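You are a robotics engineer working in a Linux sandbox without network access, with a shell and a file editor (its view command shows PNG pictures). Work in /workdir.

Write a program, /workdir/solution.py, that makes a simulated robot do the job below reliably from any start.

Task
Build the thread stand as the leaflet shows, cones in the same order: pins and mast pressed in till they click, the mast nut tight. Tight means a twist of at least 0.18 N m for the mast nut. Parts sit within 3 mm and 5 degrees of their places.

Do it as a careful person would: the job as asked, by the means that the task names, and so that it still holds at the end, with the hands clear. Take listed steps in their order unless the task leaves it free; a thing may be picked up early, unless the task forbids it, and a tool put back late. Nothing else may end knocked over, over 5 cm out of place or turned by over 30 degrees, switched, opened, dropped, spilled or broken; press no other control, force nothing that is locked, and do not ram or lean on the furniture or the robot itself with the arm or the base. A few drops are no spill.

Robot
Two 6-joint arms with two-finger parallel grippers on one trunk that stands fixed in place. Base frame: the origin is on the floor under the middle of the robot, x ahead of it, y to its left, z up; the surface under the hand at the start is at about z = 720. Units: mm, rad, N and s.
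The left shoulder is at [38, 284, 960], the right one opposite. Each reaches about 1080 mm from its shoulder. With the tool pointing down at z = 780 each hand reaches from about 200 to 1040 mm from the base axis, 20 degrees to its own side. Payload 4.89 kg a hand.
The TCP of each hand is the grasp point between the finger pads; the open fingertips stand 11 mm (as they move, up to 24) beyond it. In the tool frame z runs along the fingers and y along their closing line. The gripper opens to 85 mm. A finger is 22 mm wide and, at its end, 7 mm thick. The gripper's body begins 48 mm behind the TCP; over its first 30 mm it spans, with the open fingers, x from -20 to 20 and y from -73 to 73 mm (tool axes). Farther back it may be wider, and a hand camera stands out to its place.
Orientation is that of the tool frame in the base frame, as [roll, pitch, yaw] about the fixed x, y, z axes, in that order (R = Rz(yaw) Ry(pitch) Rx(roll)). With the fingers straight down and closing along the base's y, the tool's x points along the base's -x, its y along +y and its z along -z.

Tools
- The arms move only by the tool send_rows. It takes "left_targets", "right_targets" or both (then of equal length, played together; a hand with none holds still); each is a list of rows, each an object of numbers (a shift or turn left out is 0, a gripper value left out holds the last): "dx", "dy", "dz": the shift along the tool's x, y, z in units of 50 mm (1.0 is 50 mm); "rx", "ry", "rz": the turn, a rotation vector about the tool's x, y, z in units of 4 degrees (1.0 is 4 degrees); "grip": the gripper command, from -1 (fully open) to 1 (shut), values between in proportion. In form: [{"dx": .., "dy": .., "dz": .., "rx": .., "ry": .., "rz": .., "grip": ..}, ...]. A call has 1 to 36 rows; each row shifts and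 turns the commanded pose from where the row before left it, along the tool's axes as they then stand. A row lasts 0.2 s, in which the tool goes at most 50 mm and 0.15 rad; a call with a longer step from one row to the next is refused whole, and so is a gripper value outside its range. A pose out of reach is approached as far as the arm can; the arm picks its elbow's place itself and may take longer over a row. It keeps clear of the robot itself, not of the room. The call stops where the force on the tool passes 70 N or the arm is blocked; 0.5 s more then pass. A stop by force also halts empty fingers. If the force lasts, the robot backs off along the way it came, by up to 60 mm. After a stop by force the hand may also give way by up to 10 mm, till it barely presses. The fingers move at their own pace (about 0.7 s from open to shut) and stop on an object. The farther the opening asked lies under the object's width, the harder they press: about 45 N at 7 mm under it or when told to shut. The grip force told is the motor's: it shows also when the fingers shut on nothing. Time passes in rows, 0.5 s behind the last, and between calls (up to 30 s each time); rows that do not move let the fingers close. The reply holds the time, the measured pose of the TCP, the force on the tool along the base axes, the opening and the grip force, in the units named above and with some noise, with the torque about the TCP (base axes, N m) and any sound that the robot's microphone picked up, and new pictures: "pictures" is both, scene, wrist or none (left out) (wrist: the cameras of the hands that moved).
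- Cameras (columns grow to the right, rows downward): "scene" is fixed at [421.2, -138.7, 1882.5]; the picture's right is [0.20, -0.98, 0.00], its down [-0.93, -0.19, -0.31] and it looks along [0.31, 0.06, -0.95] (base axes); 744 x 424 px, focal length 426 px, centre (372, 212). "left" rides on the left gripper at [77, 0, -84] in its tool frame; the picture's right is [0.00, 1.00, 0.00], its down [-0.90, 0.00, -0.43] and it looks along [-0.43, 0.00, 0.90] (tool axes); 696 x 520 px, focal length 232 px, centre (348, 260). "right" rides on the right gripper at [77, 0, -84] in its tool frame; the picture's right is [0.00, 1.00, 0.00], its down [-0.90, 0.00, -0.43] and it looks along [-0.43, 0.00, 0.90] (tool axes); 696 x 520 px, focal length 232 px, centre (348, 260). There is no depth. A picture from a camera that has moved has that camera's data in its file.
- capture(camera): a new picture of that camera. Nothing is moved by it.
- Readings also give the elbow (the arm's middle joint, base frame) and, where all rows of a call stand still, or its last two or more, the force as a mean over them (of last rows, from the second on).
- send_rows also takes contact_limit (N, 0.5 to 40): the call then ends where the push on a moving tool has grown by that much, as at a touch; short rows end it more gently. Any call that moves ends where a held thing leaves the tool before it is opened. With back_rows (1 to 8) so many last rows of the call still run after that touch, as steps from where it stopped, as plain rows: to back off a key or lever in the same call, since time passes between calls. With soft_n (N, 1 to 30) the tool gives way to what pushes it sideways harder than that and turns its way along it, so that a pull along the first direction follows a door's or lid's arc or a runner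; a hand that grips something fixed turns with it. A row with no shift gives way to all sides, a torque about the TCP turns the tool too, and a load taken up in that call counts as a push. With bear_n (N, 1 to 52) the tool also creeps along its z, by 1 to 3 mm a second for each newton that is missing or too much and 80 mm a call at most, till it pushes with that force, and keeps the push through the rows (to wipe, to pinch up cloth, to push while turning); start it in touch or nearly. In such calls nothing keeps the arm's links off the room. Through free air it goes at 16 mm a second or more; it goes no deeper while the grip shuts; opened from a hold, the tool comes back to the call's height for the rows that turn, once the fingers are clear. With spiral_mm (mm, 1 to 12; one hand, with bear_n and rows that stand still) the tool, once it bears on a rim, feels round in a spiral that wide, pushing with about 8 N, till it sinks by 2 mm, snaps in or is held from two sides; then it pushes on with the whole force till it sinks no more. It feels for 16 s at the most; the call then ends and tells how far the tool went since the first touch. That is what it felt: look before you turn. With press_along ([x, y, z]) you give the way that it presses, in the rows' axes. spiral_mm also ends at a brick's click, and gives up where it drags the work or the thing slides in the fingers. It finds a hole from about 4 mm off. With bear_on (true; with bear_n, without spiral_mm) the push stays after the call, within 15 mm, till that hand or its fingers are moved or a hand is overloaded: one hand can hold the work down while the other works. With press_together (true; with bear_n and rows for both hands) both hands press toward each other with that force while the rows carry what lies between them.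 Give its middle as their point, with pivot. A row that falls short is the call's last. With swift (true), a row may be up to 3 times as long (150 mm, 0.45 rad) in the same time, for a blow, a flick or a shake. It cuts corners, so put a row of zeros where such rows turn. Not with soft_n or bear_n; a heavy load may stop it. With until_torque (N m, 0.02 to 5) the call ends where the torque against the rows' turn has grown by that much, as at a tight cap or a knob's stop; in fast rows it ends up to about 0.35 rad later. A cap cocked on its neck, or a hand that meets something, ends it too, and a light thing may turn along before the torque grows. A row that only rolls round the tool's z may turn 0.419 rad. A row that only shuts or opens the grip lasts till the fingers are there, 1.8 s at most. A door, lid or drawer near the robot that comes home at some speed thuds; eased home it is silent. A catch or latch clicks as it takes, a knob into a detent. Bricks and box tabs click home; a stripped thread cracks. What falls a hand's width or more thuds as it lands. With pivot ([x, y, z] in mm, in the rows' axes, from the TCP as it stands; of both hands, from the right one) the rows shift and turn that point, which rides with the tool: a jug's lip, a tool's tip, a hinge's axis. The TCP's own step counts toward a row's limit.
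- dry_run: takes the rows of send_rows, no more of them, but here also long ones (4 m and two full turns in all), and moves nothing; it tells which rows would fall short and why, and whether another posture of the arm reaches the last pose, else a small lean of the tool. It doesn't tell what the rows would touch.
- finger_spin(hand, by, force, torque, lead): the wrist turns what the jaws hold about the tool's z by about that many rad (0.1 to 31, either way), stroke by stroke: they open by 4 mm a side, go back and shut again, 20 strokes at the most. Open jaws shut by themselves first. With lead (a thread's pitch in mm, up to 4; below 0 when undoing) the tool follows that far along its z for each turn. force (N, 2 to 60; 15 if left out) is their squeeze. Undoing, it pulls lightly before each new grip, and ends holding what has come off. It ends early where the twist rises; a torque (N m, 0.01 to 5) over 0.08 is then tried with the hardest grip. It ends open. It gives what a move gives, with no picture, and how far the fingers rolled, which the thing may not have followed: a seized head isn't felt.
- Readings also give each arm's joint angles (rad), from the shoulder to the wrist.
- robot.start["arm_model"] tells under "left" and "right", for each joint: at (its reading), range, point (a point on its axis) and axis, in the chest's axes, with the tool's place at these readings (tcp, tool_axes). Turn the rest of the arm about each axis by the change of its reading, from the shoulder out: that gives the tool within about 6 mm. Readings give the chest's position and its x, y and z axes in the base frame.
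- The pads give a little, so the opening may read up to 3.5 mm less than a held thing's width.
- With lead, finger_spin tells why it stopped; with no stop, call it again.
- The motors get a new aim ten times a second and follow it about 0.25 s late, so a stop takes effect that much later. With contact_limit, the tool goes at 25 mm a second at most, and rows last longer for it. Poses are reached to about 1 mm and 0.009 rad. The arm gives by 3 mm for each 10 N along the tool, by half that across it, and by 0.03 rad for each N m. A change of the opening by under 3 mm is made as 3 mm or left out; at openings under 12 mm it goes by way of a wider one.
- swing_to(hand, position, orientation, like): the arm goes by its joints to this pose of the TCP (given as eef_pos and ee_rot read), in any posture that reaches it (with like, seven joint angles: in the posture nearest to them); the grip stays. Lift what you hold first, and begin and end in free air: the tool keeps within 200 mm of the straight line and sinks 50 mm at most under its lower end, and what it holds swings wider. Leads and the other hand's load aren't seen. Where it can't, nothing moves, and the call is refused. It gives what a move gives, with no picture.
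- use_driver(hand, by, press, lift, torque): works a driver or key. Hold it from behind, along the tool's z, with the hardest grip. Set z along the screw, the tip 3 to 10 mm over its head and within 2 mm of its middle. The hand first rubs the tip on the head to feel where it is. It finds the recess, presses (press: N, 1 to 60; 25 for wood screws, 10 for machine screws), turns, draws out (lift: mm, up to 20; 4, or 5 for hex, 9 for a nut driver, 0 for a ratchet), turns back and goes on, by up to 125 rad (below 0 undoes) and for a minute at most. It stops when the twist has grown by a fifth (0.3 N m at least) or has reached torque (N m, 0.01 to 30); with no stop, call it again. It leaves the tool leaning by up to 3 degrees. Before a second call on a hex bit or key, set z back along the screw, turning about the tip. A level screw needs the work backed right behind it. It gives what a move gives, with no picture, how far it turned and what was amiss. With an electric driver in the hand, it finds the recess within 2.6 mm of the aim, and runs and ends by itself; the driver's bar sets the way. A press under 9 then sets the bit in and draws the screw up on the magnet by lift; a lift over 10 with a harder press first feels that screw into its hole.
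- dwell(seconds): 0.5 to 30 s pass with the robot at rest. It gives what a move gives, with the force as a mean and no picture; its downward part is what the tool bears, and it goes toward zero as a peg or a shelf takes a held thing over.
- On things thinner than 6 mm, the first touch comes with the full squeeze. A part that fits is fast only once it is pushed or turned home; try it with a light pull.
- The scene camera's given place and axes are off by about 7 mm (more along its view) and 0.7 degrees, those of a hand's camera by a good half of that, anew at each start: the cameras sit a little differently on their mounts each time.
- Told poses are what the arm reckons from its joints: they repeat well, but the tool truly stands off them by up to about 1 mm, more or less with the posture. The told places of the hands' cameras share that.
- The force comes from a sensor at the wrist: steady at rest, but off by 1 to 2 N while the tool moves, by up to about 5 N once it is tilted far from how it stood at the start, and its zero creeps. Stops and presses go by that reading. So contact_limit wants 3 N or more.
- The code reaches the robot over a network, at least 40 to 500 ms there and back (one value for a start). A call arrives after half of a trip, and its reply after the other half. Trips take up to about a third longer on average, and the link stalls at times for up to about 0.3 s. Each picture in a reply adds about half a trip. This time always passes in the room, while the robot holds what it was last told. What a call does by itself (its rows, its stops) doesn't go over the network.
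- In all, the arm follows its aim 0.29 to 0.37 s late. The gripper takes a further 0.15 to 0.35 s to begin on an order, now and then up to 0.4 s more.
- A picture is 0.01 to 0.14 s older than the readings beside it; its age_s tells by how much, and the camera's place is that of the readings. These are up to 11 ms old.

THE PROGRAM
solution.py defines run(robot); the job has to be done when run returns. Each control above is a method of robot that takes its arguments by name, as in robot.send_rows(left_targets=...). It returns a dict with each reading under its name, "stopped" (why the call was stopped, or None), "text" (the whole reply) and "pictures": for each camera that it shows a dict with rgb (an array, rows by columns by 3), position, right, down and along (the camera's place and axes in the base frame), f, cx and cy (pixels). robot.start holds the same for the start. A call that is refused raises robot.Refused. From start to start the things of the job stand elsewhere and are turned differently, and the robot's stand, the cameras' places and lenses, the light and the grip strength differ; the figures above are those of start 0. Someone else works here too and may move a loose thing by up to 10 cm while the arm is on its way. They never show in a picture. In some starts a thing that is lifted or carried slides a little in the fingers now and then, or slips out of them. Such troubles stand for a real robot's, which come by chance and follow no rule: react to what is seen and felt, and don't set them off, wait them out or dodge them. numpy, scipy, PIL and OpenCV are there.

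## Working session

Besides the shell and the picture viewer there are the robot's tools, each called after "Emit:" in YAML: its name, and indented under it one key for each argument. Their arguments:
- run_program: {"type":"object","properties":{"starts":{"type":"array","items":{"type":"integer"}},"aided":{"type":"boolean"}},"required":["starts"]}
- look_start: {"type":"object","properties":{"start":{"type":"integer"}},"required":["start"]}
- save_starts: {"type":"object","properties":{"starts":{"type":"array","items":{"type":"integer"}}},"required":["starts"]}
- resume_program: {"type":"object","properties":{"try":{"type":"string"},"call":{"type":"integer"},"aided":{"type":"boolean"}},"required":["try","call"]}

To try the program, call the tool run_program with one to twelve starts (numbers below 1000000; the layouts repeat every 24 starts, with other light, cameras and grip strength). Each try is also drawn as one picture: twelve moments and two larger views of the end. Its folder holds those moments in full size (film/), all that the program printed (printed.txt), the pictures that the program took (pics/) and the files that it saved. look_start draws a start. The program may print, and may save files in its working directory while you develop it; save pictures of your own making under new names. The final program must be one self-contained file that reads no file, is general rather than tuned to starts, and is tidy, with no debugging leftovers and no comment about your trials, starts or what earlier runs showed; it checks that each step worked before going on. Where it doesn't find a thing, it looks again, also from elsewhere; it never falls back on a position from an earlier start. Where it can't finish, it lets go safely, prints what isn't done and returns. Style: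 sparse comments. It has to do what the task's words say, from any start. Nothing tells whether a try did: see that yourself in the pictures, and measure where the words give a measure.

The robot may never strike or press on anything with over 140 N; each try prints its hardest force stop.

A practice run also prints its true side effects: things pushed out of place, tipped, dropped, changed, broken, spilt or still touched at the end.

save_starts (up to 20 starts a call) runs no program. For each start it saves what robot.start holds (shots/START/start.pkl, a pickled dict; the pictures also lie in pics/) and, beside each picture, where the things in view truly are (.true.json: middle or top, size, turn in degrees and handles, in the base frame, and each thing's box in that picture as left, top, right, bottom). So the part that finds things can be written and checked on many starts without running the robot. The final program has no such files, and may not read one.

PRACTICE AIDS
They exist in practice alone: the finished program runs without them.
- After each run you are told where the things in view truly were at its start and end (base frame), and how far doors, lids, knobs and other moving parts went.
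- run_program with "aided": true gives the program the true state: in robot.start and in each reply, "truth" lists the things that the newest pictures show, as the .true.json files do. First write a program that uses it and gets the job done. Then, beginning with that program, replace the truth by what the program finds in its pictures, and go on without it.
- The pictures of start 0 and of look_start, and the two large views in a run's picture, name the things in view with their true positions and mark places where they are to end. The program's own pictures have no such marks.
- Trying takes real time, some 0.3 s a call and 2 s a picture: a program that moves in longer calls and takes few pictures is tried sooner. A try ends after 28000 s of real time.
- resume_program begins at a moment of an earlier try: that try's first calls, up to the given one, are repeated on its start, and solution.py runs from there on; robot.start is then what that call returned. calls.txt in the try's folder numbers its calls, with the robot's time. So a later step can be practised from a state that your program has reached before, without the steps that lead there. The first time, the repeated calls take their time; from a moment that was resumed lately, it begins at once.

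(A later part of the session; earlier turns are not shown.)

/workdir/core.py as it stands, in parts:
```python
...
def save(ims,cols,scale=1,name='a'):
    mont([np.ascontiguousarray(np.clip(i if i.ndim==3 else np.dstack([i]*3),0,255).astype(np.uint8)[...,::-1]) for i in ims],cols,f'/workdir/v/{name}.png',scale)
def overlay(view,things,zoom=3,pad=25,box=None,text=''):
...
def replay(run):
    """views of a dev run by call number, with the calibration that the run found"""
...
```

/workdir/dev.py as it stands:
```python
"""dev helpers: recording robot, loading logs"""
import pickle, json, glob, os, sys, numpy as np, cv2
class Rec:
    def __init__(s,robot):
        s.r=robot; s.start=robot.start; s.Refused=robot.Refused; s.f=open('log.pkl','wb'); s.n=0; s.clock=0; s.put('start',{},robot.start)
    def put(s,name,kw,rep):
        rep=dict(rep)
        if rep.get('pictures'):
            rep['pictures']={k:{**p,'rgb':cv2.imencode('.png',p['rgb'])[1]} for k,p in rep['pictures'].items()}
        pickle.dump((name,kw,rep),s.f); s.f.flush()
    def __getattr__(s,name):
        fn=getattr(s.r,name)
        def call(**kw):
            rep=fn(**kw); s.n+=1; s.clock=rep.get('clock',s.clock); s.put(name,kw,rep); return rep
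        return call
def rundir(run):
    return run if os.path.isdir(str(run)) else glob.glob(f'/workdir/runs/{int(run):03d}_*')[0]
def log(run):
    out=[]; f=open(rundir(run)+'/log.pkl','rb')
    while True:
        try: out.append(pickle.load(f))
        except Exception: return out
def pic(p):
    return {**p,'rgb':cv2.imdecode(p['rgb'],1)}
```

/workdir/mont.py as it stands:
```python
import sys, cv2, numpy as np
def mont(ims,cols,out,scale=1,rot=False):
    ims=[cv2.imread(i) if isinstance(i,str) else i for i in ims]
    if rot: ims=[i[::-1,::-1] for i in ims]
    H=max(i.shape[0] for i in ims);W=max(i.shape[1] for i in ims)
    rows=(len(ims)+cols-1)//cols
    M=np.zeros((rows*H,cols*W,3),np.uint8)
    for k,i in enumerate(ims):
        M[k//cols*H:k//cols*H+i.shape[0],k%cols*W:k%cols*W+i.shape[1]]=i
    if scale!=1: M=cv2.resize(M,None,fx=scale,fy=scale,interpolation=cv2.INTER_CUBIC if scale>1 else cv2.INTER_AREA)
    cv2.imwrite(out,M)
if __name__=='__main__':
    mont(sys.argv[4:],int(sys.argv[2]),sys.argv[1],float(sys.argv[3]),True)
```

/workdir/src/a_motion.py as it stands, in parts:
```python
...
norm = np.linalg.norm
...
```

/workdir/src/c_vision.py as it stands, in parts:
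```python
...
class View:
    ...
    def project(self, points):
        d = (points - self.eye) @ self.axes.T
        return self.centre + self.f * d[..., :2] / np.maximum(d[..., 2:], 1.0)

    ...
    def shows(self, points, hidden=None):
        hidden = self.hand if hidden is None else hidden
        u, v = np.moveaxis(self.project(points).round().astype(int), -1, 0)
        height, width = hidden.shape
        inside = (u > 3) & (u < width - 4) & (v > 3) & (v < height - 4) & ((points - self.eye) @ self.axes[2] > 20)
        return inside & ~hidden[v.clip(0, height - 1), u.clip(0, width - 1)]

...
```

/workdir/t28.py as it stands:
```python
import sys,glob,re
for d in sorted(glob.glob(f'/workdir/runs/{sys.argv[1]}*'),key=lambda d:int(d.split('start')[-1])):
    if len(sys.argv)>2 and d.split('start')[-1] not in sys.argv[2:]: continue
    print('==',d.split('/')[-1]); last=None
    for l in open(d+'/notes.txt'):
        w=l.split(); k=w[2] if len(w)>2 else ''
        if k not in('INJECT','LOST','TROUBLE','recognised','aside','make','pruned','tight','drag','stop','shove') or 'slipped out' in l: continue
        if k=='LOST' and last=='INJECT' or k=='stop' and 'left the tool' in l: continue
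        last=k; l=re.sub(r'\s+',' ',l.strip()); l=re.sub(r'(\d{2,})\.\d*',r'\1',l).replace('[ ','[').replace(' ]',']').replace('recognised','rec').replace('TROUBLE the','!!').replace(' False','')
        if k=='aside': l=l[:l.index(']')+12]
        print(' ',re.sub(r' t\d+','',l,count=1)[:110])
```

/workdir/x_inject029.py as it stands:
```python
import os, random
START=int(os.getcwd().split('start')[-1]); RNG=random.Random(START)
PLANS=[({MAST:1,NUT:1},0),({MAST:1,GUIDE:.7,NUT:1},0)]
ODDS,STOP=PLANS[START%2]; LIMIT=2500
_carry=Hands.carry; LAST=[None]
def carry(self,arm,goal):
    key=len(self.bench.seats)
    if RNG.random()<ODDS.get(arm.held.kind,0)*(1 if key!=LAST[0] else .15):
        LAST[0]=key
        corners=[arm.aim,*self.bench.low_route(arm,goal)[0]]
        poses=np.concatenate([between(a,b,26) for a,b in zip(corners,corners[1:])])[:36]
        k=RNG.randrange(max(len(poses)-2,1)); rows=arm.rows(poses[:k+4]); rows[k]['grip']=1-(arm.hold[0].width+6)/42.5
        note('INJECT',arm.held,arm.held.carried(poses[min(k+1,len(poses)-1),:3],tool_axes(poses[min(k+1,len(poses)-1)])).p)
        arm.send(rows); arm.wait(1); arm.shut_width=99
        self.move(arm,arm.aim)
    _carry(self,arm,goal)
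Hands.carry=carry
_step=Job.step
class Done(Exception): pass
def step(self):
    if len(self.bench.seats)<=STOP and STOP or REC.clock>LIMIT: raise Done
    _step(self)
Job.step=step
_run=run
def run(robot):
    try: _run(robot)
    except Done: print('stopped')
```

Emit:
run_program:
  starts: [156,157,158,159,160,161,162,163,164,165,166,167]

```text
start 156: the program ran to its end; ended at 2018 s after 761 calls; force stops 0; side effects: none; picture: runs/029_start156/film.png
truly, at the start (base frame, mm): felt pad middle [600.0, -401.0, 741.0], turned -13.0 degrees; cone holder middle [506.0, -100.0, 740.0], turned 71.0 degrees; brown thread cone middle [936.0, 352.0, 778.0], turned 39.0 degrees; felt pad middle [579.0, -489.0, 741.0], turned -13.0 degrees; cone holder middle [552.0, 288.0, 740.0], turned 103.0 degrees; blue thread cone middle [924.0, 50.0, 778.0], turned -127.0 degrees; felt pad middle [684.0, -421.0, 741.0], turned -13.0 degrees; cone holder middle [862.0, -104.0, 740.0], turned -13.0 degrees; yellow thread cone middle [738.0, 97.0, 778.0], turned 177.0 degrees; felt pad middle [663.0, -509.0, 741.0], turned -13.0 degrees; cone holder middle [702.0, 383.0, 740.0], turned -49.0 degrees; white thread cone middle [862.0, 198.0, 778.0], turned -6.0 degrees; thread guide middle [595.0, -53.0, 743.0], turned -97.0 degrees; spool pin middle [839.0, -343.0, 771.0], turned -5.0 degrees; spool pin middle [835.0, -388.0, 771.0], turned -5.0 degrees; spool pin middle [831.0, -433.0, 771.0], turned -5.0 degrees
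truly, at the end (base frame, mm): felt pad middle [698.0, -75.0, 741.0], turned 49.0 degrees; brown thread cone middle [697.0, 6.0, 803.0], turned -61.0 degrees; felt pad middle [697.0, -184.0, 741.0], turned 51.0 degrees; blue thread cone middle [697.0, -74.0, 803.0], turned -177.0 degrees; felt pad middle [697.0, -265.0, 741.0], turned 0.0 degrees; yellow thread cone middle [697.0, -184.0, 803.0], turned 161.0 degrees; felt pad middle [697.0, 5.0, 741.0], turned 29.0 degrees; white thread cone middle [697.0, -264.0, 803.0], turned -37.0 degrees; thread guide middle [697.0, -130.0, 958.0], turned -90.0 degrees; mast middle [697.0, -130.0, 857.0], turned -90.0 degrees; mast nut middle [697.0, -130.0, 971.0], turned 5.0 degrees; pad board middle [613.0, -447.0, 731.0], turned -98.0 degrees

start 157: the program ran to its end; ended at 1878 s after 719 calls; force stops 0; side effects: none; picture: runs/029_start157/film.png
truly, at the start (base frame, mm): felt pad middle [753.0, -421.0, 741.0], turned -3.0 degrees; cone holder middle [912.0, 242.0, 740.0], turned 101.0 degrees; brown thread cone middle [951.0, 159.0, 778.0], turned -119.0 degrees; felt pad middle [749.0, -511.0, 741.0], turned -3.0 degrees; cone holder middle [790.0, 164.0, 740.0], turned 93.0 degrees; blue thread cone middle [1070.0, -42.0, 778.0], turned 51.0 degrees; felt pad middle [839.0, -425.0, 741.0], turned -3.0 degrees; cone holder middle [932.0, -173.0, 740.0], turned -59.0 degrees; yellow thread cone middle [980.0, 356.0, 778.0], turned -126.0 degrees; felt pad middle [835.0, -515.0, 741.0], turned -3.0 degrees; cone holder middle [867.0, 324.0, 740.0], turned -134.0 degrees; white thread cone middle [945.0, 23.0, 778.0], turned 60.0 degrees; thread guide middle [690.0, -56.0, 743.0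], turned -90.0 degrees; spool pin middle [943.0, -329.0, 771.0], turned -1.0 degrees; spool pin middle [942.0, -374.0, 771.0], turned -1.0 degrees; spool pin middle [941.0, -419.0, 771.0], turned -1.0 degrees
truly, at the end (base frame, mm): felt pad middle [797.0, -265.0, 741.0], turned 12.0 degrees; brown thread cone middle [797.0, 6.0, 803.0], turned 144.0 degrees; felt pad middle [797.0, 5.0, 741.0], turned 33.0 degrees; blue thread cone middle [796.0, -76.0, 803.0], turned 55.0 degrees; felt pad middle [797.0, -75.0, 741.0], turned 61.0 degrees; yellow thread cone middle [797.0, -185.0, 803.0], turned -173.0 degrees; felt pad middle [796.0, -185.0, 741.0], turned 56.0 degrees; white thread cone middle [798.0, -265.0, 803.0], turned 33.0 degrees; thread guide middle [797.0, -130.0, 958.0], turned -90.0 degrees; mast middle [797.0, -130.0, 857.0], turned 90.0 degrees; mast nut middle [797.0, -130.0, 971.0], turned 117.0 degrees

start 158: the program ran to its end; ended at 1804 s after 811 calls; force stops 0; side effects: none; picture: runs/029_start158/film.png
truly, at the start (base frame, mm): felt pad middle [768.0, -228.0, 741.0], turned -7.0 degrees; cone holder middle [1049.0, 130.0, 740.0], turned 23.0 degrees; brown thread cone middle [921.0, 273.0, 778.0], turned 99.0 degrees; felt pad middle [757.0, -317.0, 741.0], turned -7.0 degrees; cone holder middle [562.0, 260.0, 740.0], turned -128.0 degrees; blue thread cone middle [798.0, 275.0, 778.0], turned 179.0 degrees; felt pad middle [854.0, -238.0, 741.0], turned -7.0 degrees; cone holder middle [1040.0, 43.0, 740.0], turned -111.0 degrees; yellow thread cone middle [788.0, 381.0, 778.0], turned -34.0 degrees; felt pad middle [842.0, -328.0, 741.0], turned -7.0 degrees; cone holder middle [994.0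, 343.0, 740.0], turned -4.0 degrees; white thread cone middle [668.0, 240.0, 778.0], turned -56.0 degrees; thread guide middle [653.0, 5.0, 743.0], turned -74.0 degrees; spool pin middle [938.0, -197.0, 771.0], turned 1.0 degrees; spool pin middle [939.0, -242.0, 771.0], turned 1.0 degrees; spool pin middle [940.0, -287.0, 771.0], turned 1.0 degrees
truly, at the end (base frame, mm): felt pad middle [797.0, -35.0, 741.0], turned 40.0 degrees; cone holder middle [797.0, -35.0, 765.0], turned -28.0 degrees; brown thread cone middle [797.0, 156.0, 803.0], turned 90.0 degrees; felt pad middle [797.0, -115.0, 741.0], turned 6.0 degrees; blue thread cone middle [797.0, 74.0, 803.0], turned 165.0 degrees; felt pad middle [797.0, 154.0, 741.0], turned 23.0 degrees; yellow thread cone middle [796.0, -35.0, 803.0], turned -63.0 degrees; felt pad middle [797.0, 75.0, 741.0], turned 44.0 degrees; white thread cone middle [796.0, -116.0, 803.0], turned -80.0 degrees; thread guide middle [797.0, 20.0, 958.0], turned -90.0 degrees; spool pin middle [797.0, -35.0, 771.0], turned 51.0 degrees; mast middle [797.0, 20.0, 857.0], turned -90.0 degrees; mast nut middle [797.0, 20.0, 971.0], turned -177.0 degrees

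start 159: the program ran to its end; ended at 1550 s after 716 calls; force stops 0; side effects: none; picture: runs/029_start159/film.png
truly, at the start (base frame, mm): felt pad middle [718.0, -285.0, 741.0], turned 8.0 degrees; cone holder middle [873.0, 482.0, 740.0], turned 52.0 degrees; brown thread cone middle [613.0, 280.0, 778.0], turned 49.0 degrees; felt pad middle [730.0, -374.0, 741.0], turned 8.0 degrees; cone holder middle [666.0, 177.0, 740.0], turned 18.0 degrees; blue thread cone middle [749.0, 236.0, 778.0], turned -30.0 degrees; felt pad middle [803.0, -274.0, 741.0], turned 8.0 degrees; cone holder middle [633.0, -118.0, 740.0], turned 174.0 degrees; yellow thread cone middle [848.0, 311.0, 778.0], turned -71.0 degrees; felt pad middle [815.0, -363.0, 741.0], turned 8.0 degrees; cone holder middle [1031.0, 92.0, 740.0], turned -56.0 degrees; white thread cone middle [943.0, 337.0, 778.0], turned -78.0 degrees; thread guide middle [710.0, -52.0, 743.0], turned -87.0 degrees; spool pin middle [913.0, -284.0, 771.0], turned 1.0 degrees; spool pin middle [914.0, -329.0, 771.0], turned 1.0 degrees; spool pin middle [915.0, -374.0, 771.0], turned 1.0 degrees
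truly, at the end (base frame, mm): felt pad middle [797.0, 26.0, 741.0], turned 53.0 degrees; brown thread cone middle [797.0, 105.0, 803.0], turned 40.0 degrees; felt pad middle [798.0, -164.0, 741.0], turned 23.0 degrees; blue thread cone middle [797.0, 25.0, 803.0], turned -44.0 degrees; felt pad middle [798.0, 105.0, 741.0], turned 33.0 degrees; yellow thread cone middle [797.0, -85.0, 803.0], turned -97.0 degrees; felt pad middle [797.0, -85.0, 741.0], turned 63.0 degrees; white thread cone middle [796.0, -164.0, 803.0], turned -111.0 degrees; thread guide middle [797.0, -30.0, 958.0], turned 90.0 degrees; mast middle [797.0, -30.0, 857.0], turned -90.0 degrees; mast nut middle [797.0, -30.0, 971.0], turned 177.0 degrees

start 160: the program ran to its end; ended at 1343 s after 615 calls; force stops 0; side effects: none; picture: runs/029_start160/film.png
truly, at the start (base frame, mm): felt pad middle [726.0, -324.0, 741.0], turned -3.0 degrees; cone holder middle [615.0, 166.0, 740.0], turned -111.0 degrees; brown thread cone middle [979.0, 471.0, 778.0], turned 98.0 degrees; felt pad middle [721.0, -414.0, 741.0], turned -3.0 degrees; cone holder middle [689.0, 228.0, 740.0], turned 154.0 degrees; blue thread cone middle [620.0, 327.0, 778.0], turned 89.0 degrees; felt pad middle [812.0, -329.0, 741.0], turned -3.0 degrees; cone holder middle [893.0, 50.0, 740.0], turned 104.0 degrees; yellow thread cone middle [1074.0, 274.0, 778.0], turned 113.0 degrees; felt pad middle [807.0, -418.0, 741.0], turned -3.0 degrees; cone holder middle [980.0, -59.0, 740.0], turned 144.0 degrees; white thread cone middle [865.0, 289.0, 778.0], turned -90.0 degrees; thread guide middle [667.0, -27.0, 743.0], turned -65.0 degrees; spool pin middle [925.0, -291.0, 771.0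], turned 0.0 degrees; spool pin middle [925.0, -336.0, 771.0], turned 0.0 degrees; spool pin middle [925.0, -381.0, 771.0], turned 0.0 degrees
truly, at the end (base frame, mm): felt pad middle [797.0, 56.0, 741.0], turned 21.0 degrees; brown thread cone middle [797.0, 54.0, 803.0], turned 80.0 degrees; felt pad middle [797.0, -215.0, 741.0], turned 13.0 degrees; blue thread cone middle [797.0, -25.0, 803.0], turned 67.0 degrees; felt pad middle [798.0, -134.0, 741.0], turned 47.0 degrees; yellow thread cone middle [797.0, -135.0, 803.0], turned 84.0 degrees; felt pad middle [797.0, -25.0, 741.0], turned 63.0 degrees; white thread cone middle [798.0, -214.0, 803.0], turned -122.0 degrees; thread guide middle [797.0, -80.0, 958.0], turned 89.0 degrees; mast middle [797.0, -80.0, 857.0], turned -90.0 degrees; mast nut middle [797.0, -80.0, 971.0], turned -83.0 degrees

start 161: the program ran to its end; ended at 1478 s after 669 calls; force stops 0; side effects: none; picture: runs/029_start161/film.png
truly, at the start (base frame, mm): felt pad middle [719.0, -254.0, 741.0], turned -20.0 degrees; cone holder middle [904.0, 265.0, 740.0], turned -84.0 degrees; brown thread cone middle [903.0, 156.0, 778.0], turned 15.0 degrees; felt pad middle [688.0, -338.0, 741.0], turned -20.0 degrees; cone holder middle [774.0, 288.0, 740.0], turned -158.0 degrees; blue thread cone middle [958.0, -29.0, 778.0], turned 107.0 degrees; felt pad middle [799.0, -283.0, 741.0], turned -20.0 degrees; cone holder middle [1009.0, 304.0, 740.0], turned 7.0 degrees; yellow thread cone middle [616.0, 324.0, 778.0], turned -25.0 degrees; felt pad middle [768.0, -368.0, 741.0], turned -20.0 degrees; cone holder middle [565.0, 222.0, 740.0], turned 59.0 degrees; white thread cone middle [892.0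, 347.0, 778.0], turned 139.0 degrees; thread guide middle [647.0, 0.0, 743.0], turned -95.0 degrees; spool pin middle [917.0, -226.0, 771.0], turned 2.0 degrees; spool pin middle [918.0, -271.0, 771.0], turned 2.0 degrees; spool pin middle [920.0, -316.0, 771.0], turned 2.0 degrees
truly, at the end (base frame, mm): felt pad middle [797.0, -34.0, 741.0], turned 31.0 degrees; brown thread cone middle [797.0, 154.0, 803.0], turned 12.0 degrees; felt pad middle [797.0, -114.0, 741.0], turned -5.0 degrees; blue thread cone middle [797.0, 74.0, 803.0], turned 105.0 degrees; felt pad middle [797.0, 155.0, 741.0], turned 21.0 degrees; cone holder middle [797.0, 75.0, 765.0], turned -83.0 degrees; yellow thread cone middle [797.0, -34.0, 803.0], turned 16.0 degrees; felt pad middle [797.0, 75.0, 741.0], turned 30.0 degrees; white thread cone middle [798.0, -114.0, 803.0], turned 96.0 degrees; thread guide middle [797.0, 20.0, 958.0], turned -90.0 degrees; spool pin middle [797.0, 75.0, 771.0], turned 73.0 degrees; mast middle [797.0, 20.0, 857.0], turned -90.0 degrees; mast nut middle [797.0, 20.0, 971.0], turned 102.0 degrees

start 162: the program ran to its end; ended at 1849 s after 768 calls; force stops 0; side effects: none; picture: runs/029_start162/film.png
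truly, at the start (base frame, mm): felt pad middle [722.0, -161.0, 741.0], turned 0.0 degrees; cone holder middle [632.0, -27.0, 740.0], turned 70.0 degrees; brown thread cone middle [1009.0, 168.0, 778.0], turned 84.0 degrees; felt pad middle [722.0, -251.0, 741.0], turned 0.0 degrees; cone holder middle [746.0, 317.0, 740.0], turned -109.0 degrees; blue thread cone middle [912.0, 529.0, 778.0], turned -176.0 degrees; felt pad middle [808.0, -161.0, 741.0], turned 0.0 degrees; cone holder middle [947.0, 43.0, 740.0], turned -85.0 degrees; yellow thread cone middle [1064.0, 429.0, 778.0], turned 125.0 degrees; felt pad middle [808.0, -251.0, 741.0], turned 0.0 degrees; cone holder middle [976.0, 319.0, 740.0], turned 140.0 degrees; white thread cone middle [573.0, 334.0, 778.0], turned 53.0 degrees; thread guide middle [707.0, 55.0, 743.0], turned -91.0 degrees; spool pin middle [936.0, -172.0, 771.0], turned 1.0 degrees; spool pin middle [937.0, -217.0, 771.0], turned 1.0 degrees; spool pin middle [938.0, -262.0, 771.0], turned 1.0 degrees
truly, at the end (base frame, mm): felt pad middle [797.0, 204.0, 741.0], turned 24.0 degrees; brown thread cone middle [796.0, 204.0, 803.0], turned 83.0 degrees; felt pad middle [797.0, -65.0, 741.0], turned 10.0 degrees; blue thread cone middle [798.0, 125.0, 803.0], turned 155.0 degrees; felt pad middle [797.0, 125.0, 741.0], turned 40.0 degrees; yellow thread cone middle [796.0, 14.0, 803.0], turned 108.0 degrees; felt pad middle [798.0, 15.0, 741.0], turned 42.0 degrees; white thread cone middle [798.0, -64.0, 803.0], turned 23.0 degrees; thread guide middle [797.0, 70.0, 958.0], turned -90.0 degrees; mast middle [797.0, 70.0, 857.0], turned -90.0 degrees; mast nut middle [797.0, 70.0, 971.0], turned -83.0 degrees

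start 163: the program ran to its end; ended at 1978 s after 900 calls; force stops 0; side effects: none; picture: runs/029_start163/film.png
truly, at the start (base frame, mm): felt pad middle [693.0, -345.0, 741.0], turned 13.0 degrees; cone holder middle [951.0, -76.0, 740.0], turned -96.0 degrees; brown thread cone middle [1067.0, 115.0, 778.0], turned -169.0 degrees; felt pad middle [713.0, -433.0, 741.0], turned 13.0 degrees; cone holder middle [776.0, 200.0, 740.0], turned -84.0 degrees; blue thread cone middle [649.0, 241.0, 778.0], turned -45.0 degrees; felt pad middle [777.0, -326.0, 741.0], turned 13.0 degrees; cone holder middle [932.0, 322.0, 740.0], turned 166.0 degrees; yellow thread cone middle [865.0, 94.0, 778.0], turned 102.0 degrees; felt pad middle [797.0, -414.0, 741.0], turned 13.0 degrees; cone holder middle [632.0, 352.0, 740.0], turned 105.0 degrees; white thread cone middle [970.0, 34.0, 778.0], turned -175.0 degrees; thread guide middle [660.0, 29.0, 743.0], turned -92.0 degrees; spool pin middle [898.0, -192.0, 771.0], turned -1.0 degrees; spool pin middle [897.0, -237.0, 771.0], turned -1.0 degrees; spool pin middle [896.0, -282.0, 771.0], turned -1.0 degrees
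truly, at the end (base frame, mm): felt pad middle [748.0, -215.0, 741.0], turned 20.0 degrees; brown thread cone middle [748.0, 55.0, 803.0], turned -173.0 degrees; felt pad middle [747.0, 55.0, 741.0], turned 48.0 degrees; blue thread cone middle [749.0, -25.0, 803.0], turned -135.0 degrees; felt pad middle [747.0, -25.0, 741.0], turned 57.0 degrees; yellow thread cone middle [748.0, -135.0, 803.0], turned 85.0 degrees; felt pad middle [748.0, -135.0, 741.0], turned 70.0 degrees; white thread cone middle [748.0, -214.0, 803.0], turned 165.0 degrees; thread guide middle [748.0, -80.0, 958.0], turned -90.0 degrees; mast middle [747.0, -80.0, 857.0], turned -90.0 degrees; mast nut middle [747.0, -80.0, 971.0], turned 80.0 degrees

start 164: the program ran to its end; ended at 2605 s after 1150 calls; force stops 0; side effects: none; picture: runs/029_start164/film.png
truly, at the start (base frame, mm): felt pad middle [736.0, -227.0, 741.0], turned -4.0 degrees; cone holder middle [638.0, 329.0, 740.0], turned 66.0 degrees; brown thread cone middle [799.0, 329.0, 778.0], turned -146.0 degrees; felt pad middle [729.0, -317.0, 741.0], turned -4.0 degrees; cone holder middle [921.0, 433.0, 740.0], turned -41.0 degrees; blue thread cone middle [948.0, 525.0, 778.0], turned -160.0 degrees; felt pad middle [822.0, -234.0, 741.0], turned -4.0 degrees; cone holder middle [717.0, 254.0, 740.0], turned -166.0 degrees; yellow thread cone middle [1012.0, 254.0, 778.0], turned 50.0 degrees; felt pad middle [815.0, -323.0, 741.0], turned -4.0 degrees; cone holder middle [796.0, 456.0, 740.0], turned -111.0 degrees; white thread cone middle [615.0, 237.0, 778.0], turned 60.0 degrees; thread guide middle [706.0, 56.0, 743.0], turned -86.0 degrees; spool pin middle [919.0, -223.0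, 771.0], turned 1.0 degrees; spool pin middle [920.0, -268.0, 771.0], turned 1.0 degrees; spool pin middle [921.0, -312.0, 771.0], turned 1.0 degrees
truly, at the end (base frame, mm): 
stopped

start 165: the program ran to its end; ended at 2483 s after 1050 calls; force stops 0; side effects: none; picture: runs/029_start165/film.png
truly, at the start (base frame, mm): felt pad middle [694.0, -326.0, 741.0], turned 3.0 degrees; cone holder middle [863.0, 148.0, 740.0], turned 87.0 degrees; brown thread cone middle [994.0, 101.0, 778.0], turned 12.0 degrees; felt pad middle [699.0, -416.0, 741.0], turned 3.0 degrees; cone holder middle [806.0, 324.0, 740.0], turned 4.0 degrees; blue thread cone middle [959.0, 506.0, 778.0], turned -123.0 degrees; felt pad middle [780.0, -321.0, 741.0], turned 3.0 degrees; cone holder middle [781.0, 437.0, 740.0], turned -14.0 degrees; yellow thread cone middle [1055.0, 277.0, 778.0], turned -25.0 degrees; felt pad middle [785.0, -411.0, 741.0], turned 3.0 degrees; cone holder middle [573.0, 254.0, 740.0], turned 159.0 degrees; white thread cone middle [787.0, 246.0, 778.0], turned -72.0 degrees; thread guide middle [609.0, -12.0, 743.0], turned -77.0 degrees; spool pin middle [883.0, -182.0, 771.0], turned -3.0 degrees; spool pin middle [880.0, -227.0, 771.0], turned -3.0 degrees; spool pin middle [877.0, -272.0, 771.0], turned -3.0 degrees
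truly, at the end (base frame, mm): felt pad middle [747.0, -165.0, 741.0], turned 16.0 degrees; brown thread cone middle [746.0, 104.0, 803.0], turned 42.0 degrees; felt pad middle [747.0, 105.0, 741.0], turned 40.0 degrees; blue thread cone middle [747.0, 25.0, 803.0], turned 136.0 degrees; felt pad middle [747.0, -84.0, 741.0], turned 58.0 degrees; yellow thread cone middle [746.0, -85.0, 803.0], turned -41.0 degrees; felt pad middle [747.0, 25.0, 741.0], turned 60.0 degrees; white thread cone middle [747.0, -164.0, 803.0], turned -98.0 degrees; thread guide middle [609.0, -12.0, 743.0], turned -77.0 degrees; mast middle [899.0, -116.0, 771.0], turned -86.0 degrees; mast nut middle [820.0, -516.0, 728.0], turned 158.0 degrees
Not finished: the mast was not found. Still to mount: mast, guide, nut.

start 166: the program ran to its end; ended at 1694 s after 748 calls; force stops 0; side effects: none; picture: runs/029_start166/film.png
truly, at the start (base frame, mm): felt pad middle [655.0, -260.0, 741.0], turned 17.0 degrees; cone holder middle [835.0, 260.0, 740.0], turned -7.0 degrees; brown thread cone middle [999.0, 390.0, 778.0], turned -59.0 degrees; felt pad middle [682.0, -346.0, 741.0], turned 17.0 degrees; cone holder middle [673.0, 493.0, 740.0], turned -6.0 degrees; blue thread cone middle [969.0, 151.0, 778.0], turned 4.0 degrees; felt pad middle [737.0, -235.0, 741.0], turned 17.0 degrees; cone holder middle [834.0, 116.0, 740.0], turned -152.0 degrees; yellow thread cone middle [854.0, 356.0, 778.0], turned 170.0 degrees; felt pad middle [764.0, -321.0, 741.0], turned 17.0 degrees; cone holder middle [650.0, 203.0, 740.0], turned 67.0 degrees; white thread cone middle [870.0, 496.0, 778.0], turned -45.0 degrees; thread guide middle [624.0, -4.0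, 743.0], turned -99.0 degrees; spool pin middle [885.0, -255.0, 771.0], turned 3.0 degrees; spool pin middle [887.0, -300.0, 771.0], turned 3.0 degrees; spool pin middle [890.0, -345.0, 771.0], turned 3.0 degrees
truly, at the end (base frame, mm): felt pad middle [747.0, 76.0, 741.0], turned 63.0 degrees; cone holder middle [748.0, 75.0, 765.0], turned -105.0 degrees; brown thread cone middle [747.0, 155.0, 803.0], turned -78.0 degrees; felt pad middle [746.0, -115.0, 741.0], turned 29.0 degrees; blue thread cone middle [747.0, 75.0, 803.0], turned -6.0 degrees; felt pad middle [747.0, -35.0, 741.0], turned 68.0 degrees; yellow thread cone middle [747.0, -34.0, 803.0], turned 141.0 degrees; felt pad middle [747.0, 155.0, 741.0], turned 44.0 degrees; white thread cone middle [747.0, -115.0, 803.0], turned -88.0 degrees; thread guide middle [747.0, 20.0, 958.0], turned -90.0 degrees; spool pin middle [747.0, 75.0, 771.0], turned 115.0 degrees; mast middle [747.0, 20.0, 857.0], turned -90.0 degrees; mast nut middle [747.0, 20.0, 971.0], turned -170.0 degrees

start 167: the program ran to its end; ended at 2399 s after 1056 calls; force stops 0; side effects: none; picture: runs/029_start167/film.png
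truly, at the start (base frame, mm): felt pad middle [720.0, -326.0, 741.0], turned 6.0 degrees; cone holder middle [661.0, -47.0, 740.0], turned 17.0 degrees; brown thread cone middle [969.0, 274.0, 778.0], turned -102.0 degrees; felt pad middle [729.0, -416.0, 741.0], turned 6.0 degrees; cone holder middle [628.0, 328.0, 740.0], turned -50.0 degrees; blue thread cone middle [695.0, 231.0, 778.0], turned -72.0 degrees; felt pad middle [806.0, -318.0, 741.0], turned 6.0 degrees; cone holder middle [1041.0, 75.0, 740.0], turned -162.0 degrees; yellow thread cone middle [923.0, 439.0, 778.0], turned -111.0 degrees; felt pad middle [815.0, -407.0, 741.0], turned 6.0 degrees; cone holder middle [833.0, 209.0, 740.0], turned 155.0 degrees; white thread cone middle [853.0, 345.0, 778.0], turned -34.0 degrees; thread guide middle [757.0, 2.0, 743.0], turned -93.0 degrees; spool pin middle [980.0, -290.0, 771.0], turned -3.0 degrees; spool pin middle [977.0, -335.0, 771.0], turned -3.0 degrees; spool pin middle [975.0, -380.0, 771.0], turned -3.0 degrees
truly, at the end (base frame, mm): felt pad middle [831.0, -171.0, 741.0], turned 17.0 degrees; brown thread cone middle [832.0, 100.0, 803.0], turned -103.0 degrees; felt pad middle [832.0, -90.0, 741.0], turned 62.0 degrees; blue thread cone middle [831.0, 19.0, 803.0], turned -87.0 degrees; felt pad middle [833.0, 20.0, 741.0], turned 53.0 degrees; yellow thread cone middle [831.0, -91.0, 803.0], turned -145.0 degrees; felt pad middle [832.0, 99.0, 741.0], turned 49.0 degrees; white thread cone middle [830.0, -169.0, 803.0], turned -67.0 degrees; thread guide middle [831.0, -36.0, 958.0], turned -91.0 degrees; mast middle [831.0, -36.0, 857.0], turned -91.0 degrees; mast nut middle [831.0, -36.0, 971.0], turned 119.0 degrees
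```

```bash
cd /workdir; (OMP_NUM_THREADS=1 nohup python rp.py 029_start164 old7 x_inject029.py > rp1.log 2>&1 &); (OMP_NUM_THREADS=1 nohup python rp.py 029_start165 old7 x_inject029.py > rp2.log 2>&1 &); python t28.py 029 156 157 158 159 160 161 162 163 166 167 | cut -c1-110
```

```text
== 029_start156
  340 LOST brown cone [834 281 762] 15 0.00 None
  392 rec brown cone [879 289 777] [0.0, 0.0, 1.0] 0.85 2.37
  467 INJECT mast [772 -197 761]
  523 rec mast [790 -210 843] [0.09, 0.01, 1.0] 0.59 1.49 True
  585 INJECT nut [602 -190 873]
  639 rec nut [612 -157 727] [0.0, 0.0, -1.0] 0.72 2.16
  639 aside nut [456 -47 733] 51 left [6
  651 INJECT nut [555 -181 778]
  706 rec nut [548 -168 727] [0.0, 0.0, -1.0] 0.79 2.17
  706 aside nut [466 57 733] 50 right [
  722 aside nut [416 130 720] 3.40 right
== 029_start157
  405 INJECT mast [894 -249 749]
  461 rec mast [954 -195 726] [0.83, 0.55, 0.02] 0.70 1.63
  461 aside mast [556 -228 724] 15 right [
  520 INJECT guide [697 -65 820]
  578 rec guide [735 -59 724] [0.0, 0.0, 1.0] 0.91 2.74
  578 aside guide [647 160 719] 13 left [7
  628 INJECT nut [732 -172 911]
  681 rec nut [728 -173 726] [0.0, 0.0, 1.0] 0.86 2.44
  681 aside nut [557 -20 719] 3.44 right
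== 029_start158
  396 INJECT mast [900 -345 781]
  452 rec mast [938 -275 764] [0.61, 0.79, 0.0] 0.59 1.98
  452 aside mast [495 -108 724] 14 right [
  533 INJECT nut [710 -29 886]
  589 rec nut [673 -43 731] [0.0, 0.0, -1.0] 0.70 1.75
  589 aside nut [526 -67 733] 53 left [6
  604 aside nut [496 260 719] 3.44 left 
  628 INJECT nut [609 170 762]
  683 rec nut [620 158 727] [0.0, 0.0, -1.0] 0.81 2.24
  683 aside nut [526 -87 733] 50 left [6
  694 INJECT nut [572 108 776]
  748 rec nut [574 125 727] [0.0, 0.0, -1.0] 0.75 2.28
  748 aside nut [526 -87 733] 50 left [5
  764 aside nut [506 20 719] 3.43 left 
== 029_start159
  415 INJECT mast [830 -343 780]
  471 rec mast [903 -341 765] [0.8, 0.6, 0.0] 0.68 1.56
  471 aside mast [566 -238 725] 14 right [
  530 INJECT guide [734 -24 974]
  585 rec guide [682 -27 737] [-0.07, -0.07, 1.0] 1.00 2.50
  636 INJECT nut [722 -250 762]
  691 rec nut [736 -266 731] [0.0, 0.0, 1.0] 0.75 1.90
== 029_start160
  399 INJECT mast [840 -296 765]
  455 rec mast [897 -308 765] [0.82, 0.57, 0.0] 0.61 1.66
  455 aside mast [496 -188 725] 14 right [
  533 INJECT nut [674 -470 764]
  589 rec nut [663 -483 727] [0.0, 0.0, 1.0] 0.85 2.43
== 029_start161
  323 !! fingers did not close on the yellow cone
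  373 rec yellow cone [661 297 778] [0.0, -0.0, 1.0] 0.85 2.35
  470 INJECT mast [892 -394 783]
  527 rec mast [923 -411 843] [0.01, 0.0, 1.0] 0.58 2.08 True
  587 INJECT nut [691 -71 798]
  644 rec nut [696 -71 727] [0.0, 0.0, 1.0] 0.83 1.84
== 029_start162
  68 aside nut [507 20 720] 0.01 right
  79 INJECT nut [501 -14 769]
  135 rec nut [523 -45 727] [0.0, 0.0, 1.0] 0.87 1.82
  471 INJECT mast [876 -89 751]
  528 rec mast [930 -45 727] [0.61, 0.79, 0.02] 0.63 1.82
  528 aside mast [567 -162 725] 15 right [
  553 INJECT mast [563 -125 756]
  608 rec mast [582 -283 727] [0.07, -1.0, 0.02] 0.63 2.39
  687 INJECT nut [731 67 949]
  740 rec nut [720 65 731] [0.0, 0.0, 1.0] 0.78 2.05
== 029_start163
  324 LOST blue cone [612 204 764] 16 0.00 None
  376 rec blue cone [634 235 777] [0.0, 0.0, 1.0] 0.87 2.38
  469 INJECT mast [763 -84 796]
  526 rec mast [892 -101 737] [1.0, -0.06, -0.07] 0.55 2.02
  526 aside mast [685 290 724] 12 right [
  588 INJECT guide [666 -55 949]
  645 rec guide [694 -50 724] [0.0, 0.0, 1.0] 0.95 2.61
  645 shove guide -0.51 right [681 -218 747 -0. 0.3] [0.3 192 0.]
  705 rec guide [695 127 724] [0.0, 0.0, 1.0] 0.99 2.64
  719 LOST guide [596 -39 782] 9.20 0.00 None
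  770 rec guide [578 -35 724] [0.0, 0.0, 1.0] 0.98 2.65
  817 INJECT nut [639 -173 862]
  875 rec nut [640 -174 727] [0.0, 0.0, 1.0] 0.85 2.45
== 029_start166
  205 LOST pad [763 -320 757] 48 0.00 None
  256 rec pad [764 -319 741] [0.0, 0.0, 1.0] 0.51 1.81
  327 !! fingers did not close on the holder
  377 rec holder [848 19 739] [0.0, 0.0, 1.0] 0.84 2.37
  518 INJECT mast [840 -103 767]
  574 rec mast [898 -66 726] [0.81, 0.58, 0.02] 0.68 1.73
  574 aside mast [478 -238 724] 11 right [
  651 INJECT nut [879 -120 799]
  707 rec nut [864 -141 727] [0.0, 0.0, 1.0] 0.84 2.14
  707 aside nut [488 -20 719] 0.89 right
== 029_start167
  68 drag [-16 -8 0] 0.13
  121 aside guide [631 -130 720] 5.54 left 
  133 INJECT guide [725 -30 786]
  188 rec guide [770 -11 728] [-0.0, -0.02, 1.0] 0.70 1.94
  424 LOST holder [1000 40 764] 11 0.10 None
  470 rec holder [1035 77 740] [0.0, 0.0, 1.0] 0.98 2.71
  582 INJECT mast [898 -382 762]
  639 rec mast [951 -361 769] [0.89, 0.45, 0.0] 0.64 1.46
  639 aside mast [611 -208 729] 20 right [
  650 INJECT mast [779 -438 801]
  706 rec mast [900 -368 757] [0.75, 0.63, 0.19] 0.69 1.92
  706 aside mast [610 -208 729] 16 right [
  717 INJECT mast [636 -288 776]
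  772 rec mast [679 -191 731] [0.24, 0.97, 0.02] 0.69 2.27
  800 shove guide -2.99 right [762 -179 749 -0. 0.3] [1.7 192 0.]
  858 rec guide [772 163 728] [0.0, 0.02, 1.0] 0.73 2.60
  869 INJECT guide [760 152 781]
  924 rec guide [767 163 726] [-0.03, 0.0, 1.0] 0.90 2.71
  973 INJECT nut [778 -398 764]
  1029 rec nut [780 -418 732] [0.0, 0.0, 1.0] 0.67 2.52
```

```bash
cd /workdir && python t28.py 029 164 165 | cut -c1-110
```

```text
== 029_start164
  68 aside nut [576 0. 719] 1.13 right
  79 INJECT nut [720 -40 792]
  135 rec nut [741 35 733] [-0.68, 0.73, 0.0] 0.66 1.35
  470 INJECT mast [851 8.4 770]
  521 rec mast [946 32 726] [-0.88, -0.47, 0.02] 0.52 1.90
  556 !! mast is not home
  594 aside mast [894 320 724] 6.80 left 
  644 !! mast is not home
  682 aside mast [894 320 724] 6.80 left 
  694 INJECT mast [909 91 765]
  749 rec mast [898 237 726] [-0.01, -1.0, 0.02] 0.68 2.11
  760 INJECT mast [822 7.6 794]
  809 rec mast [981 9.3 726] [0.87, 0.49, 0.02] 0.60 2.00
  809 aside mast [566 208 724] 25 right [
  865 aside nut [496 -50 719] 8.86 left 
  868 !! nut is not where it was
  915 rec nut [741 35 733] [-0.7, 0.72, 0.0] 0.85 1.36
  915 aside nut [576 0. 719] 9.05 right
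  928 !! fingers did not close on the nut
  978 rec nut [742 34 733] [-0.03, 1.0, 0.0] 0.66 1.34
  978 shove nut -0.56 right [735 6.6 752 0. 0.3] [-5.5 191 0.]
  1038 rec nut [731 216 733] [-0.08, 1.0, 0.0] 0.73 1.91
  1038 aside nut [647 350 719] 3.45 left 
  1049 INJECT nut [724 240 771]
  1104 rec nut [711 271 733] [-0.93, 0.38, 0.0] 0.01 2.09
  1114 rec nut [797 17 970] [0.0, 0.0, 1.0] 0.21 -0.07 True
  1150 rec nut [631 254 727] [0.0, 0.0, -1.0] 0.81 1.81
== 029_start165
  317 LOST blue cone [878 193 759] 16 0.00 None
  369 rec blue cone [884 237 777] [0.0, 0.0, 1.0] 0.89 2.32
  462 INJECT mast [827 -102 774]
  518 rec mast [772 -126 741] [-0.98, -0.11, 0.14] 0.27 1.34
  528 rec mast [877 -121 735] [1.0, -0.05, -0.07] 0.25 1.32
  538 rec mast [873 -366 844] [0.01, -0.0, 1.0] 0.27 1.24 True
  575 rec mast [943 -216 727] [0.04, 1.0, 0.02] 0.17 1.28
  586 rec mast [962 -160 731] [0.03, 1.0, 0.02] 0.39 1.28
  596 rec mast [780 21 745] [-0.0, 1.0, 0.02] 0.26 1.26
  596 shove mast inf None None None
  596 !! mast is out of reach
  644 rec mast [872 -366 844] [0.01, -0.0, 1.0] 0.27 0.39 True
  654 rec mast [746 -30 856] [0.0, 0.0, 1.0] 0.24 0.07 True
  691 rec mast [943 -217 727] [0.04, 1.0, 0.02] 0.15 1.27
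  701 rec mast [709 -145 749] [-0.0, -1.0, 0.02] 0.23 1.20
  713 rec mast [779 -84 745] [-0.0, -1.0, 0.02] 0.28 1.19
  713 !! mast was not found
  760 rec mast [872 -366 844] [0.0, -0.0, 1.0] 0.30 0.27 True
  770 rec mast [746 -30 856] [0.0, 0.0, 1.0] 0.25 0.12 True
  807 rec mast [710 10 748] [-0.0, -1.0, 0.02] 0.23 1.18
  811 rec mast [1101 -582 727] [-0.17, 0.99, 0.02] 0.09 0.99
  815 rec mast [1058 -508 727] [-0.96, 0.29, 0.02] 0.23 0.98
  815 !! mast was not found
  863 rec mast [872 -366 844] [0.01, -0.0, 1.0] 0.32 0.16 True
  873 rec mast [747 -29 856] [0.0, 0.0, 1.0] 0.25 0.02 True
  910 rec mast [712 21 750] [0.01, 1.0, 0.0] 0.26 1.21
  920 rec mast [942 -478 727] [0.97, -0.24, 0.02] 0.13 0.96
  932 rec mast [951 -377 731] [0.05, -1.0, 0.02] 0.21 0.95
  932 !! mast was not found
  980 rec mast [872 -366 844] [0.01, -0.0, 1.0] 0.29 0.11 True
  990 rec mast [747 -29 856] [0.0, 0.0, 1.0] 0.25 0.01 True
  1027 rec mast [944 -185 727] [0.04, 1.0, 0.02] 0.15 0.82
  1037 rec mast [711 -27 748] [-0.0, 1.0, 0.02] 0.22 0.79
  1048 rec mast [922 -328 731] [0.2, -0.98, 0.02] 0.20 0.78
```

```bash
cd /workdir && awk '$1>=521 && $1<=682' runs/029_start164/notes.txt | grep -v "stock\|guesses" | cut -c1-170 | head -48; cat > t55.py <<'E'
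from core import *
L,view,z=replay('029_start165')
ids=[i for i in range(470,600) if L[i][0]=='capture']
p=np.array([899,-116,771.])
vs=sorted([(i,view(i)) for i in ids],key=lambda v:norm(v[1].eye-p)+1e3*(not v[1].shows(p)))[:6]
save([overlay(v,[],480,box=(*v.project(p),200),text=str(i)) for i,v in vs],3)
E
OMP_NUM_THREADS=1 python t55.py
```

```text
521 t1074 recognised mast [946.9  32.9 726.8] [-0.88, -0.47, 0.02] 0.52 1.90 False
521 t1074 ==== mast 8.00 7.20 left [935.   26.6 747.4  -2.7  -0.5] [781.7  17.7 870.   -0.    1. ]
526 t1092 locate mast [-1.8  1.3  0. ] 1.39 0.73
528 t1096 locate mast [1.  0.4 0. ] 0.21 0.63
530 t1101 reach mast left [935.3  26.4 747.4  -2.6  -0.5] [-0.1  0.4 -0.4] False [ 2.4 -1.1 -0.9]
532 t1104 grasp mast 18.00 40.70 [ 2.5 -1.1 -1.2]
536 t1115 locate base [1. 1. 0.] -0.28 0.64
536 t1115 under socket [0.2 1.  0. ] 0.67
539 t1120 lower [ 0.3  0.9 51.1] [ 3.3 -0.7 -0.6] False
540 t1122 push [776.4  18.3 921. ] [ 3.6 -0.9 -0.4] False
542 t1126 lower [ 2.3  1.3 29.5] [ 3.7 -0.9 -0.4] False
543 t1128 push [779.7  19.  899.7] [ 3.  -0.8 -0.4] False
544 t1130 lower [ 2.5  1.3 29.5] [ 2.8 -0.9 -0.4] False
545 t1132 push [779.7  19.  899.4] [ 3.1 -0.4  0.7] False
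554 t1148 push [ 797.    17.4 1002.9] [ 1.5 -0.4  2.3] False
555 t1150 push [ 796.7   17.5 1002.9] [ 1.3 -0.7  1.2] False
556 t1151 TROUBLE the mast is not home
594 t1213 ==== mast inf inf None None None
594 t1213 aside mast [894.2 320.  724.7] 6.80 left [782.5  17.9 911.2  -3.1  -1. ] [721.5 320.  747.1   0.    0.6]
599 t1242 locate base [0.2 0.4 0. ] 0.11 1.00
601 t1244 locate base [ 0.5 -0.1  0. ] -0.09 0.99
603 t1248 reach mast left [783.1  18.2 911.2  -3.1  -1. ] [-0.5  0.8 -0.5] False [ 2.6 -1.4 -0.5]
605 t1251 grasp mast 18.00 40.90 [ 2.8 -1.  -0.6]
609 t1268 lower [-0.8  0.6  3.7] [ 2.7 -1.2  0. ] False
611 t1271 ==== mast 1.19 2.21 left [721.5 320.  747.1   0.    0.6] [783.1  18.2 911.2  -3.1  -1. ]
614 t1275 locate mast [-0.7  0.5  0. ] 0.22 0.56
616 t1278 locate mast [-0.1 -0.1  0. ] 0.01 0.58
618 t1282 reach mast left [720.6 320.  747.1   0.    0.6] [-0.2  0.3  0.6] False [ 1.8 -1.  -0.1]
620 t1285 grasp mast 18.00 40.80 [ 2.1 -0.9 -0.2]
624 t1298 locate base [-0.5 -0.   0. ] 0.06 0.62
624 t1298 under socket [-0.1  0.1  0. ] 0.74
629 t1306 lower [-0.3  0.5 -0.4] [ 2.6 -0.6  0.3] False
630 t1309 push [777.1  17.9 911.1] [ 2.5 -0.4  0.3] False
642 t1330 push [ 796.5   17.9 1002.9] [ 1.1 -0.2  3. ] False
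643 t1332 push [ 797.1   17.8 1002.9] [ 1.5 -0.6  1. ] False
644 t1333 TROUBLE the mast is not home
682 t1393 ==== mast inf inf None None None
682 t1393 aside mast [894.7 320.  724.7] 6.80 left [782.9  17.9 911.2  -3.1  -1. ] [721.9 320.  747.1  -0.    0.6]
```

View /workdir/v/a.png

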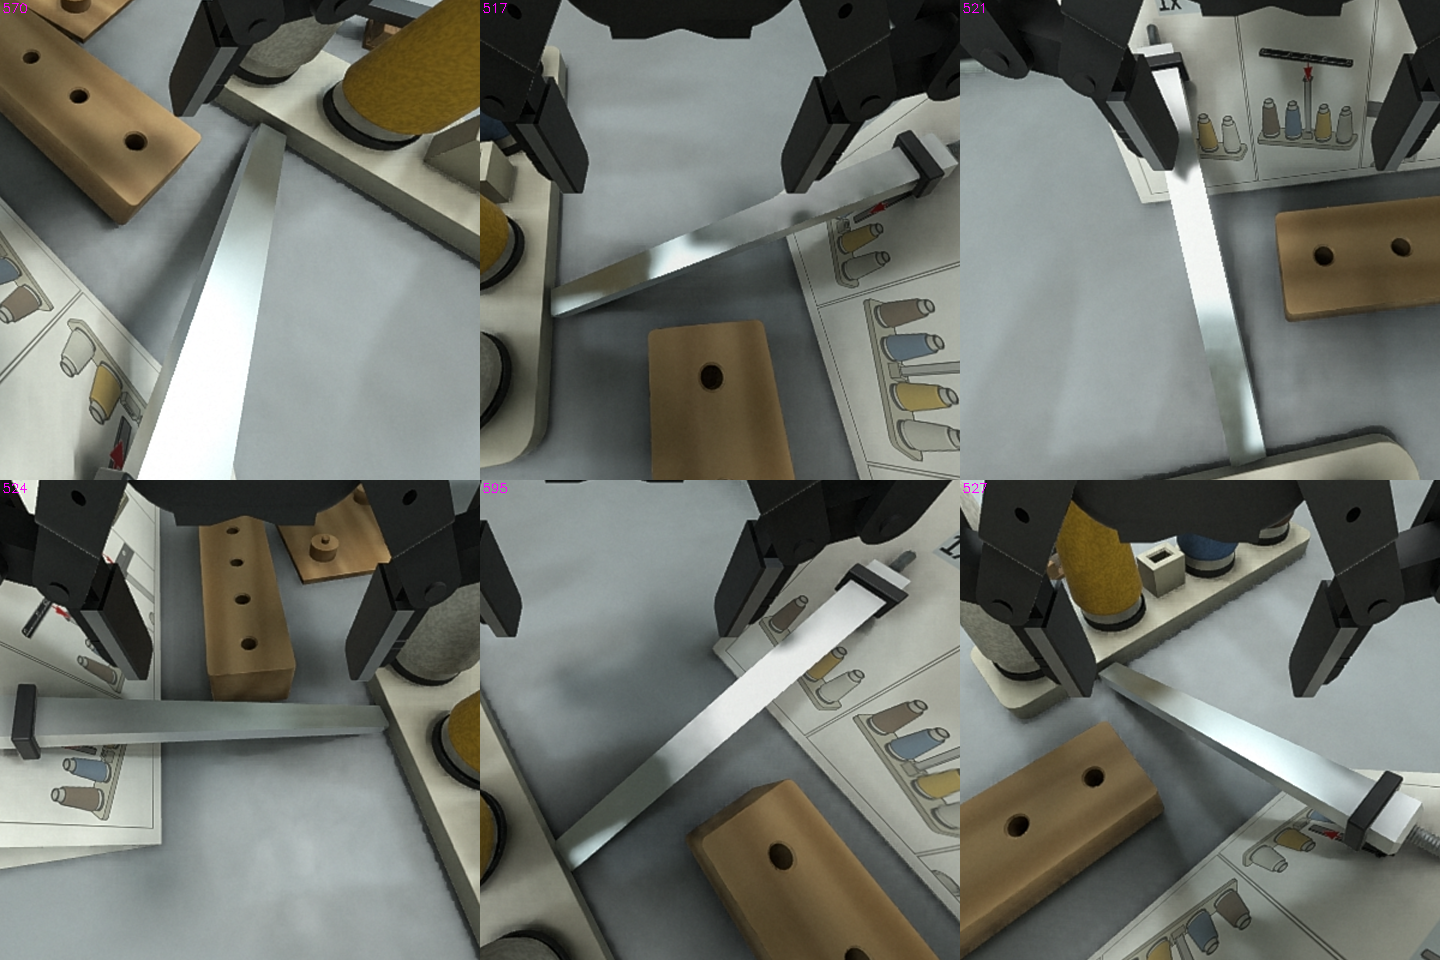

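```bash
cd /workdir && awk '$1>=860 && $1<=935' runs/029_start164/notes.txt | grep -v "stock\|guesses" | cut -c1-170; awk '$1>=1090' runs/029_start164/notes.txt | grep -v "stock" | cut -c1-250;  cat > t55.py <<'E'
from core import *
L,view,z=replay('029_start164')
ims=[]
p=np.array([947,33,727.])
for i in [i for i in range(512,529) if L[i][0]=='capture'][:4]:
    v=view(i); ims.append(overlay(v,[],400,box=(*v.project(p),220),text=str(i)))
p=np.array([741,35,733.])
for i in [i for i in range(866,929) if L[i][0]=='capture'][-4:]:
    v=view(i); ims.append(overlay(v,[],400,box=(*v.project(p),110),text=str(i)))
save(ims,4)
E
OMP_NUM_THREADS=1 python t55.py; cat rp1.log rp2.log
```

```text
862 t1876 lower [ 0.   0.6 -0. ] [ 1.1 -0.5  2. ] False
865 t1878 verify guide [0.3 0.3 0. ] 0.01 1.00
865 t1878 ==== nut inf inf None None None
865 t1878 aside nut [496.6 -50.  719.7] 8.86 left [724.1  47.4 754.1  -0.6   0.9] [504.4 -55.5 748.2  -0.6  -0.7]
868 t1914 locate nut [0. 0. 0.] 0.00 0.00
868 t1914 TROUBLE the nut is not where it was
915 t2012 recognised nut [741.7  35.5 733.3] [-0.7, 0.72, 0.0] 0.85 1.36 False
915 t2012 ==== nut inf inf None None None
915 t2012 aside nut [576.5   0.  719.7] 9.05 right [724.4  47.  754.1   2.6  -0.9] [568.   -4.3 748.2   0.5   0.7]
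920 t2056 locate nut [0.8 1.  0. ] 3.21 0.81
922 t2059 locate nut [-0.3  0.4  0. ] -3.06 0.96
924 t2063 reach nut right [724.8  48.3 754.1   2.6  -0.9] [-0.6 -0.2 -1.1] False [ 0.1 -0.1  0.2]
926 t2068 grasp nut 14.80 0.00 [-0.5 -0.1  0.2]
928 t2070 TROUBLE the fingers did not close on the nut
1093 t2454 guesses nut [(array([709., 275., 727.]), 2.09), (array([798.,  17., 971.]), -0.07)]
1104 t2494 recognised nut [711.1 271.9 733.3] [-0.93, 0.38, 0.0] 0.01 2.09 False
1114 t2520 recognised nut [797.7  17.3 970.8] [0.0, 0.0, 1.0] 0.21 -0.07 True
1139 t2565 guesses nut [(array([632., 255., 727.]), 1.81), (array([798.,  17., 971.]), 0.02)]
1150 t2605 recognised nut [631.8 254.9 727.3] [0.0, 0.0, -1.0] 0.81 1.81 False
```

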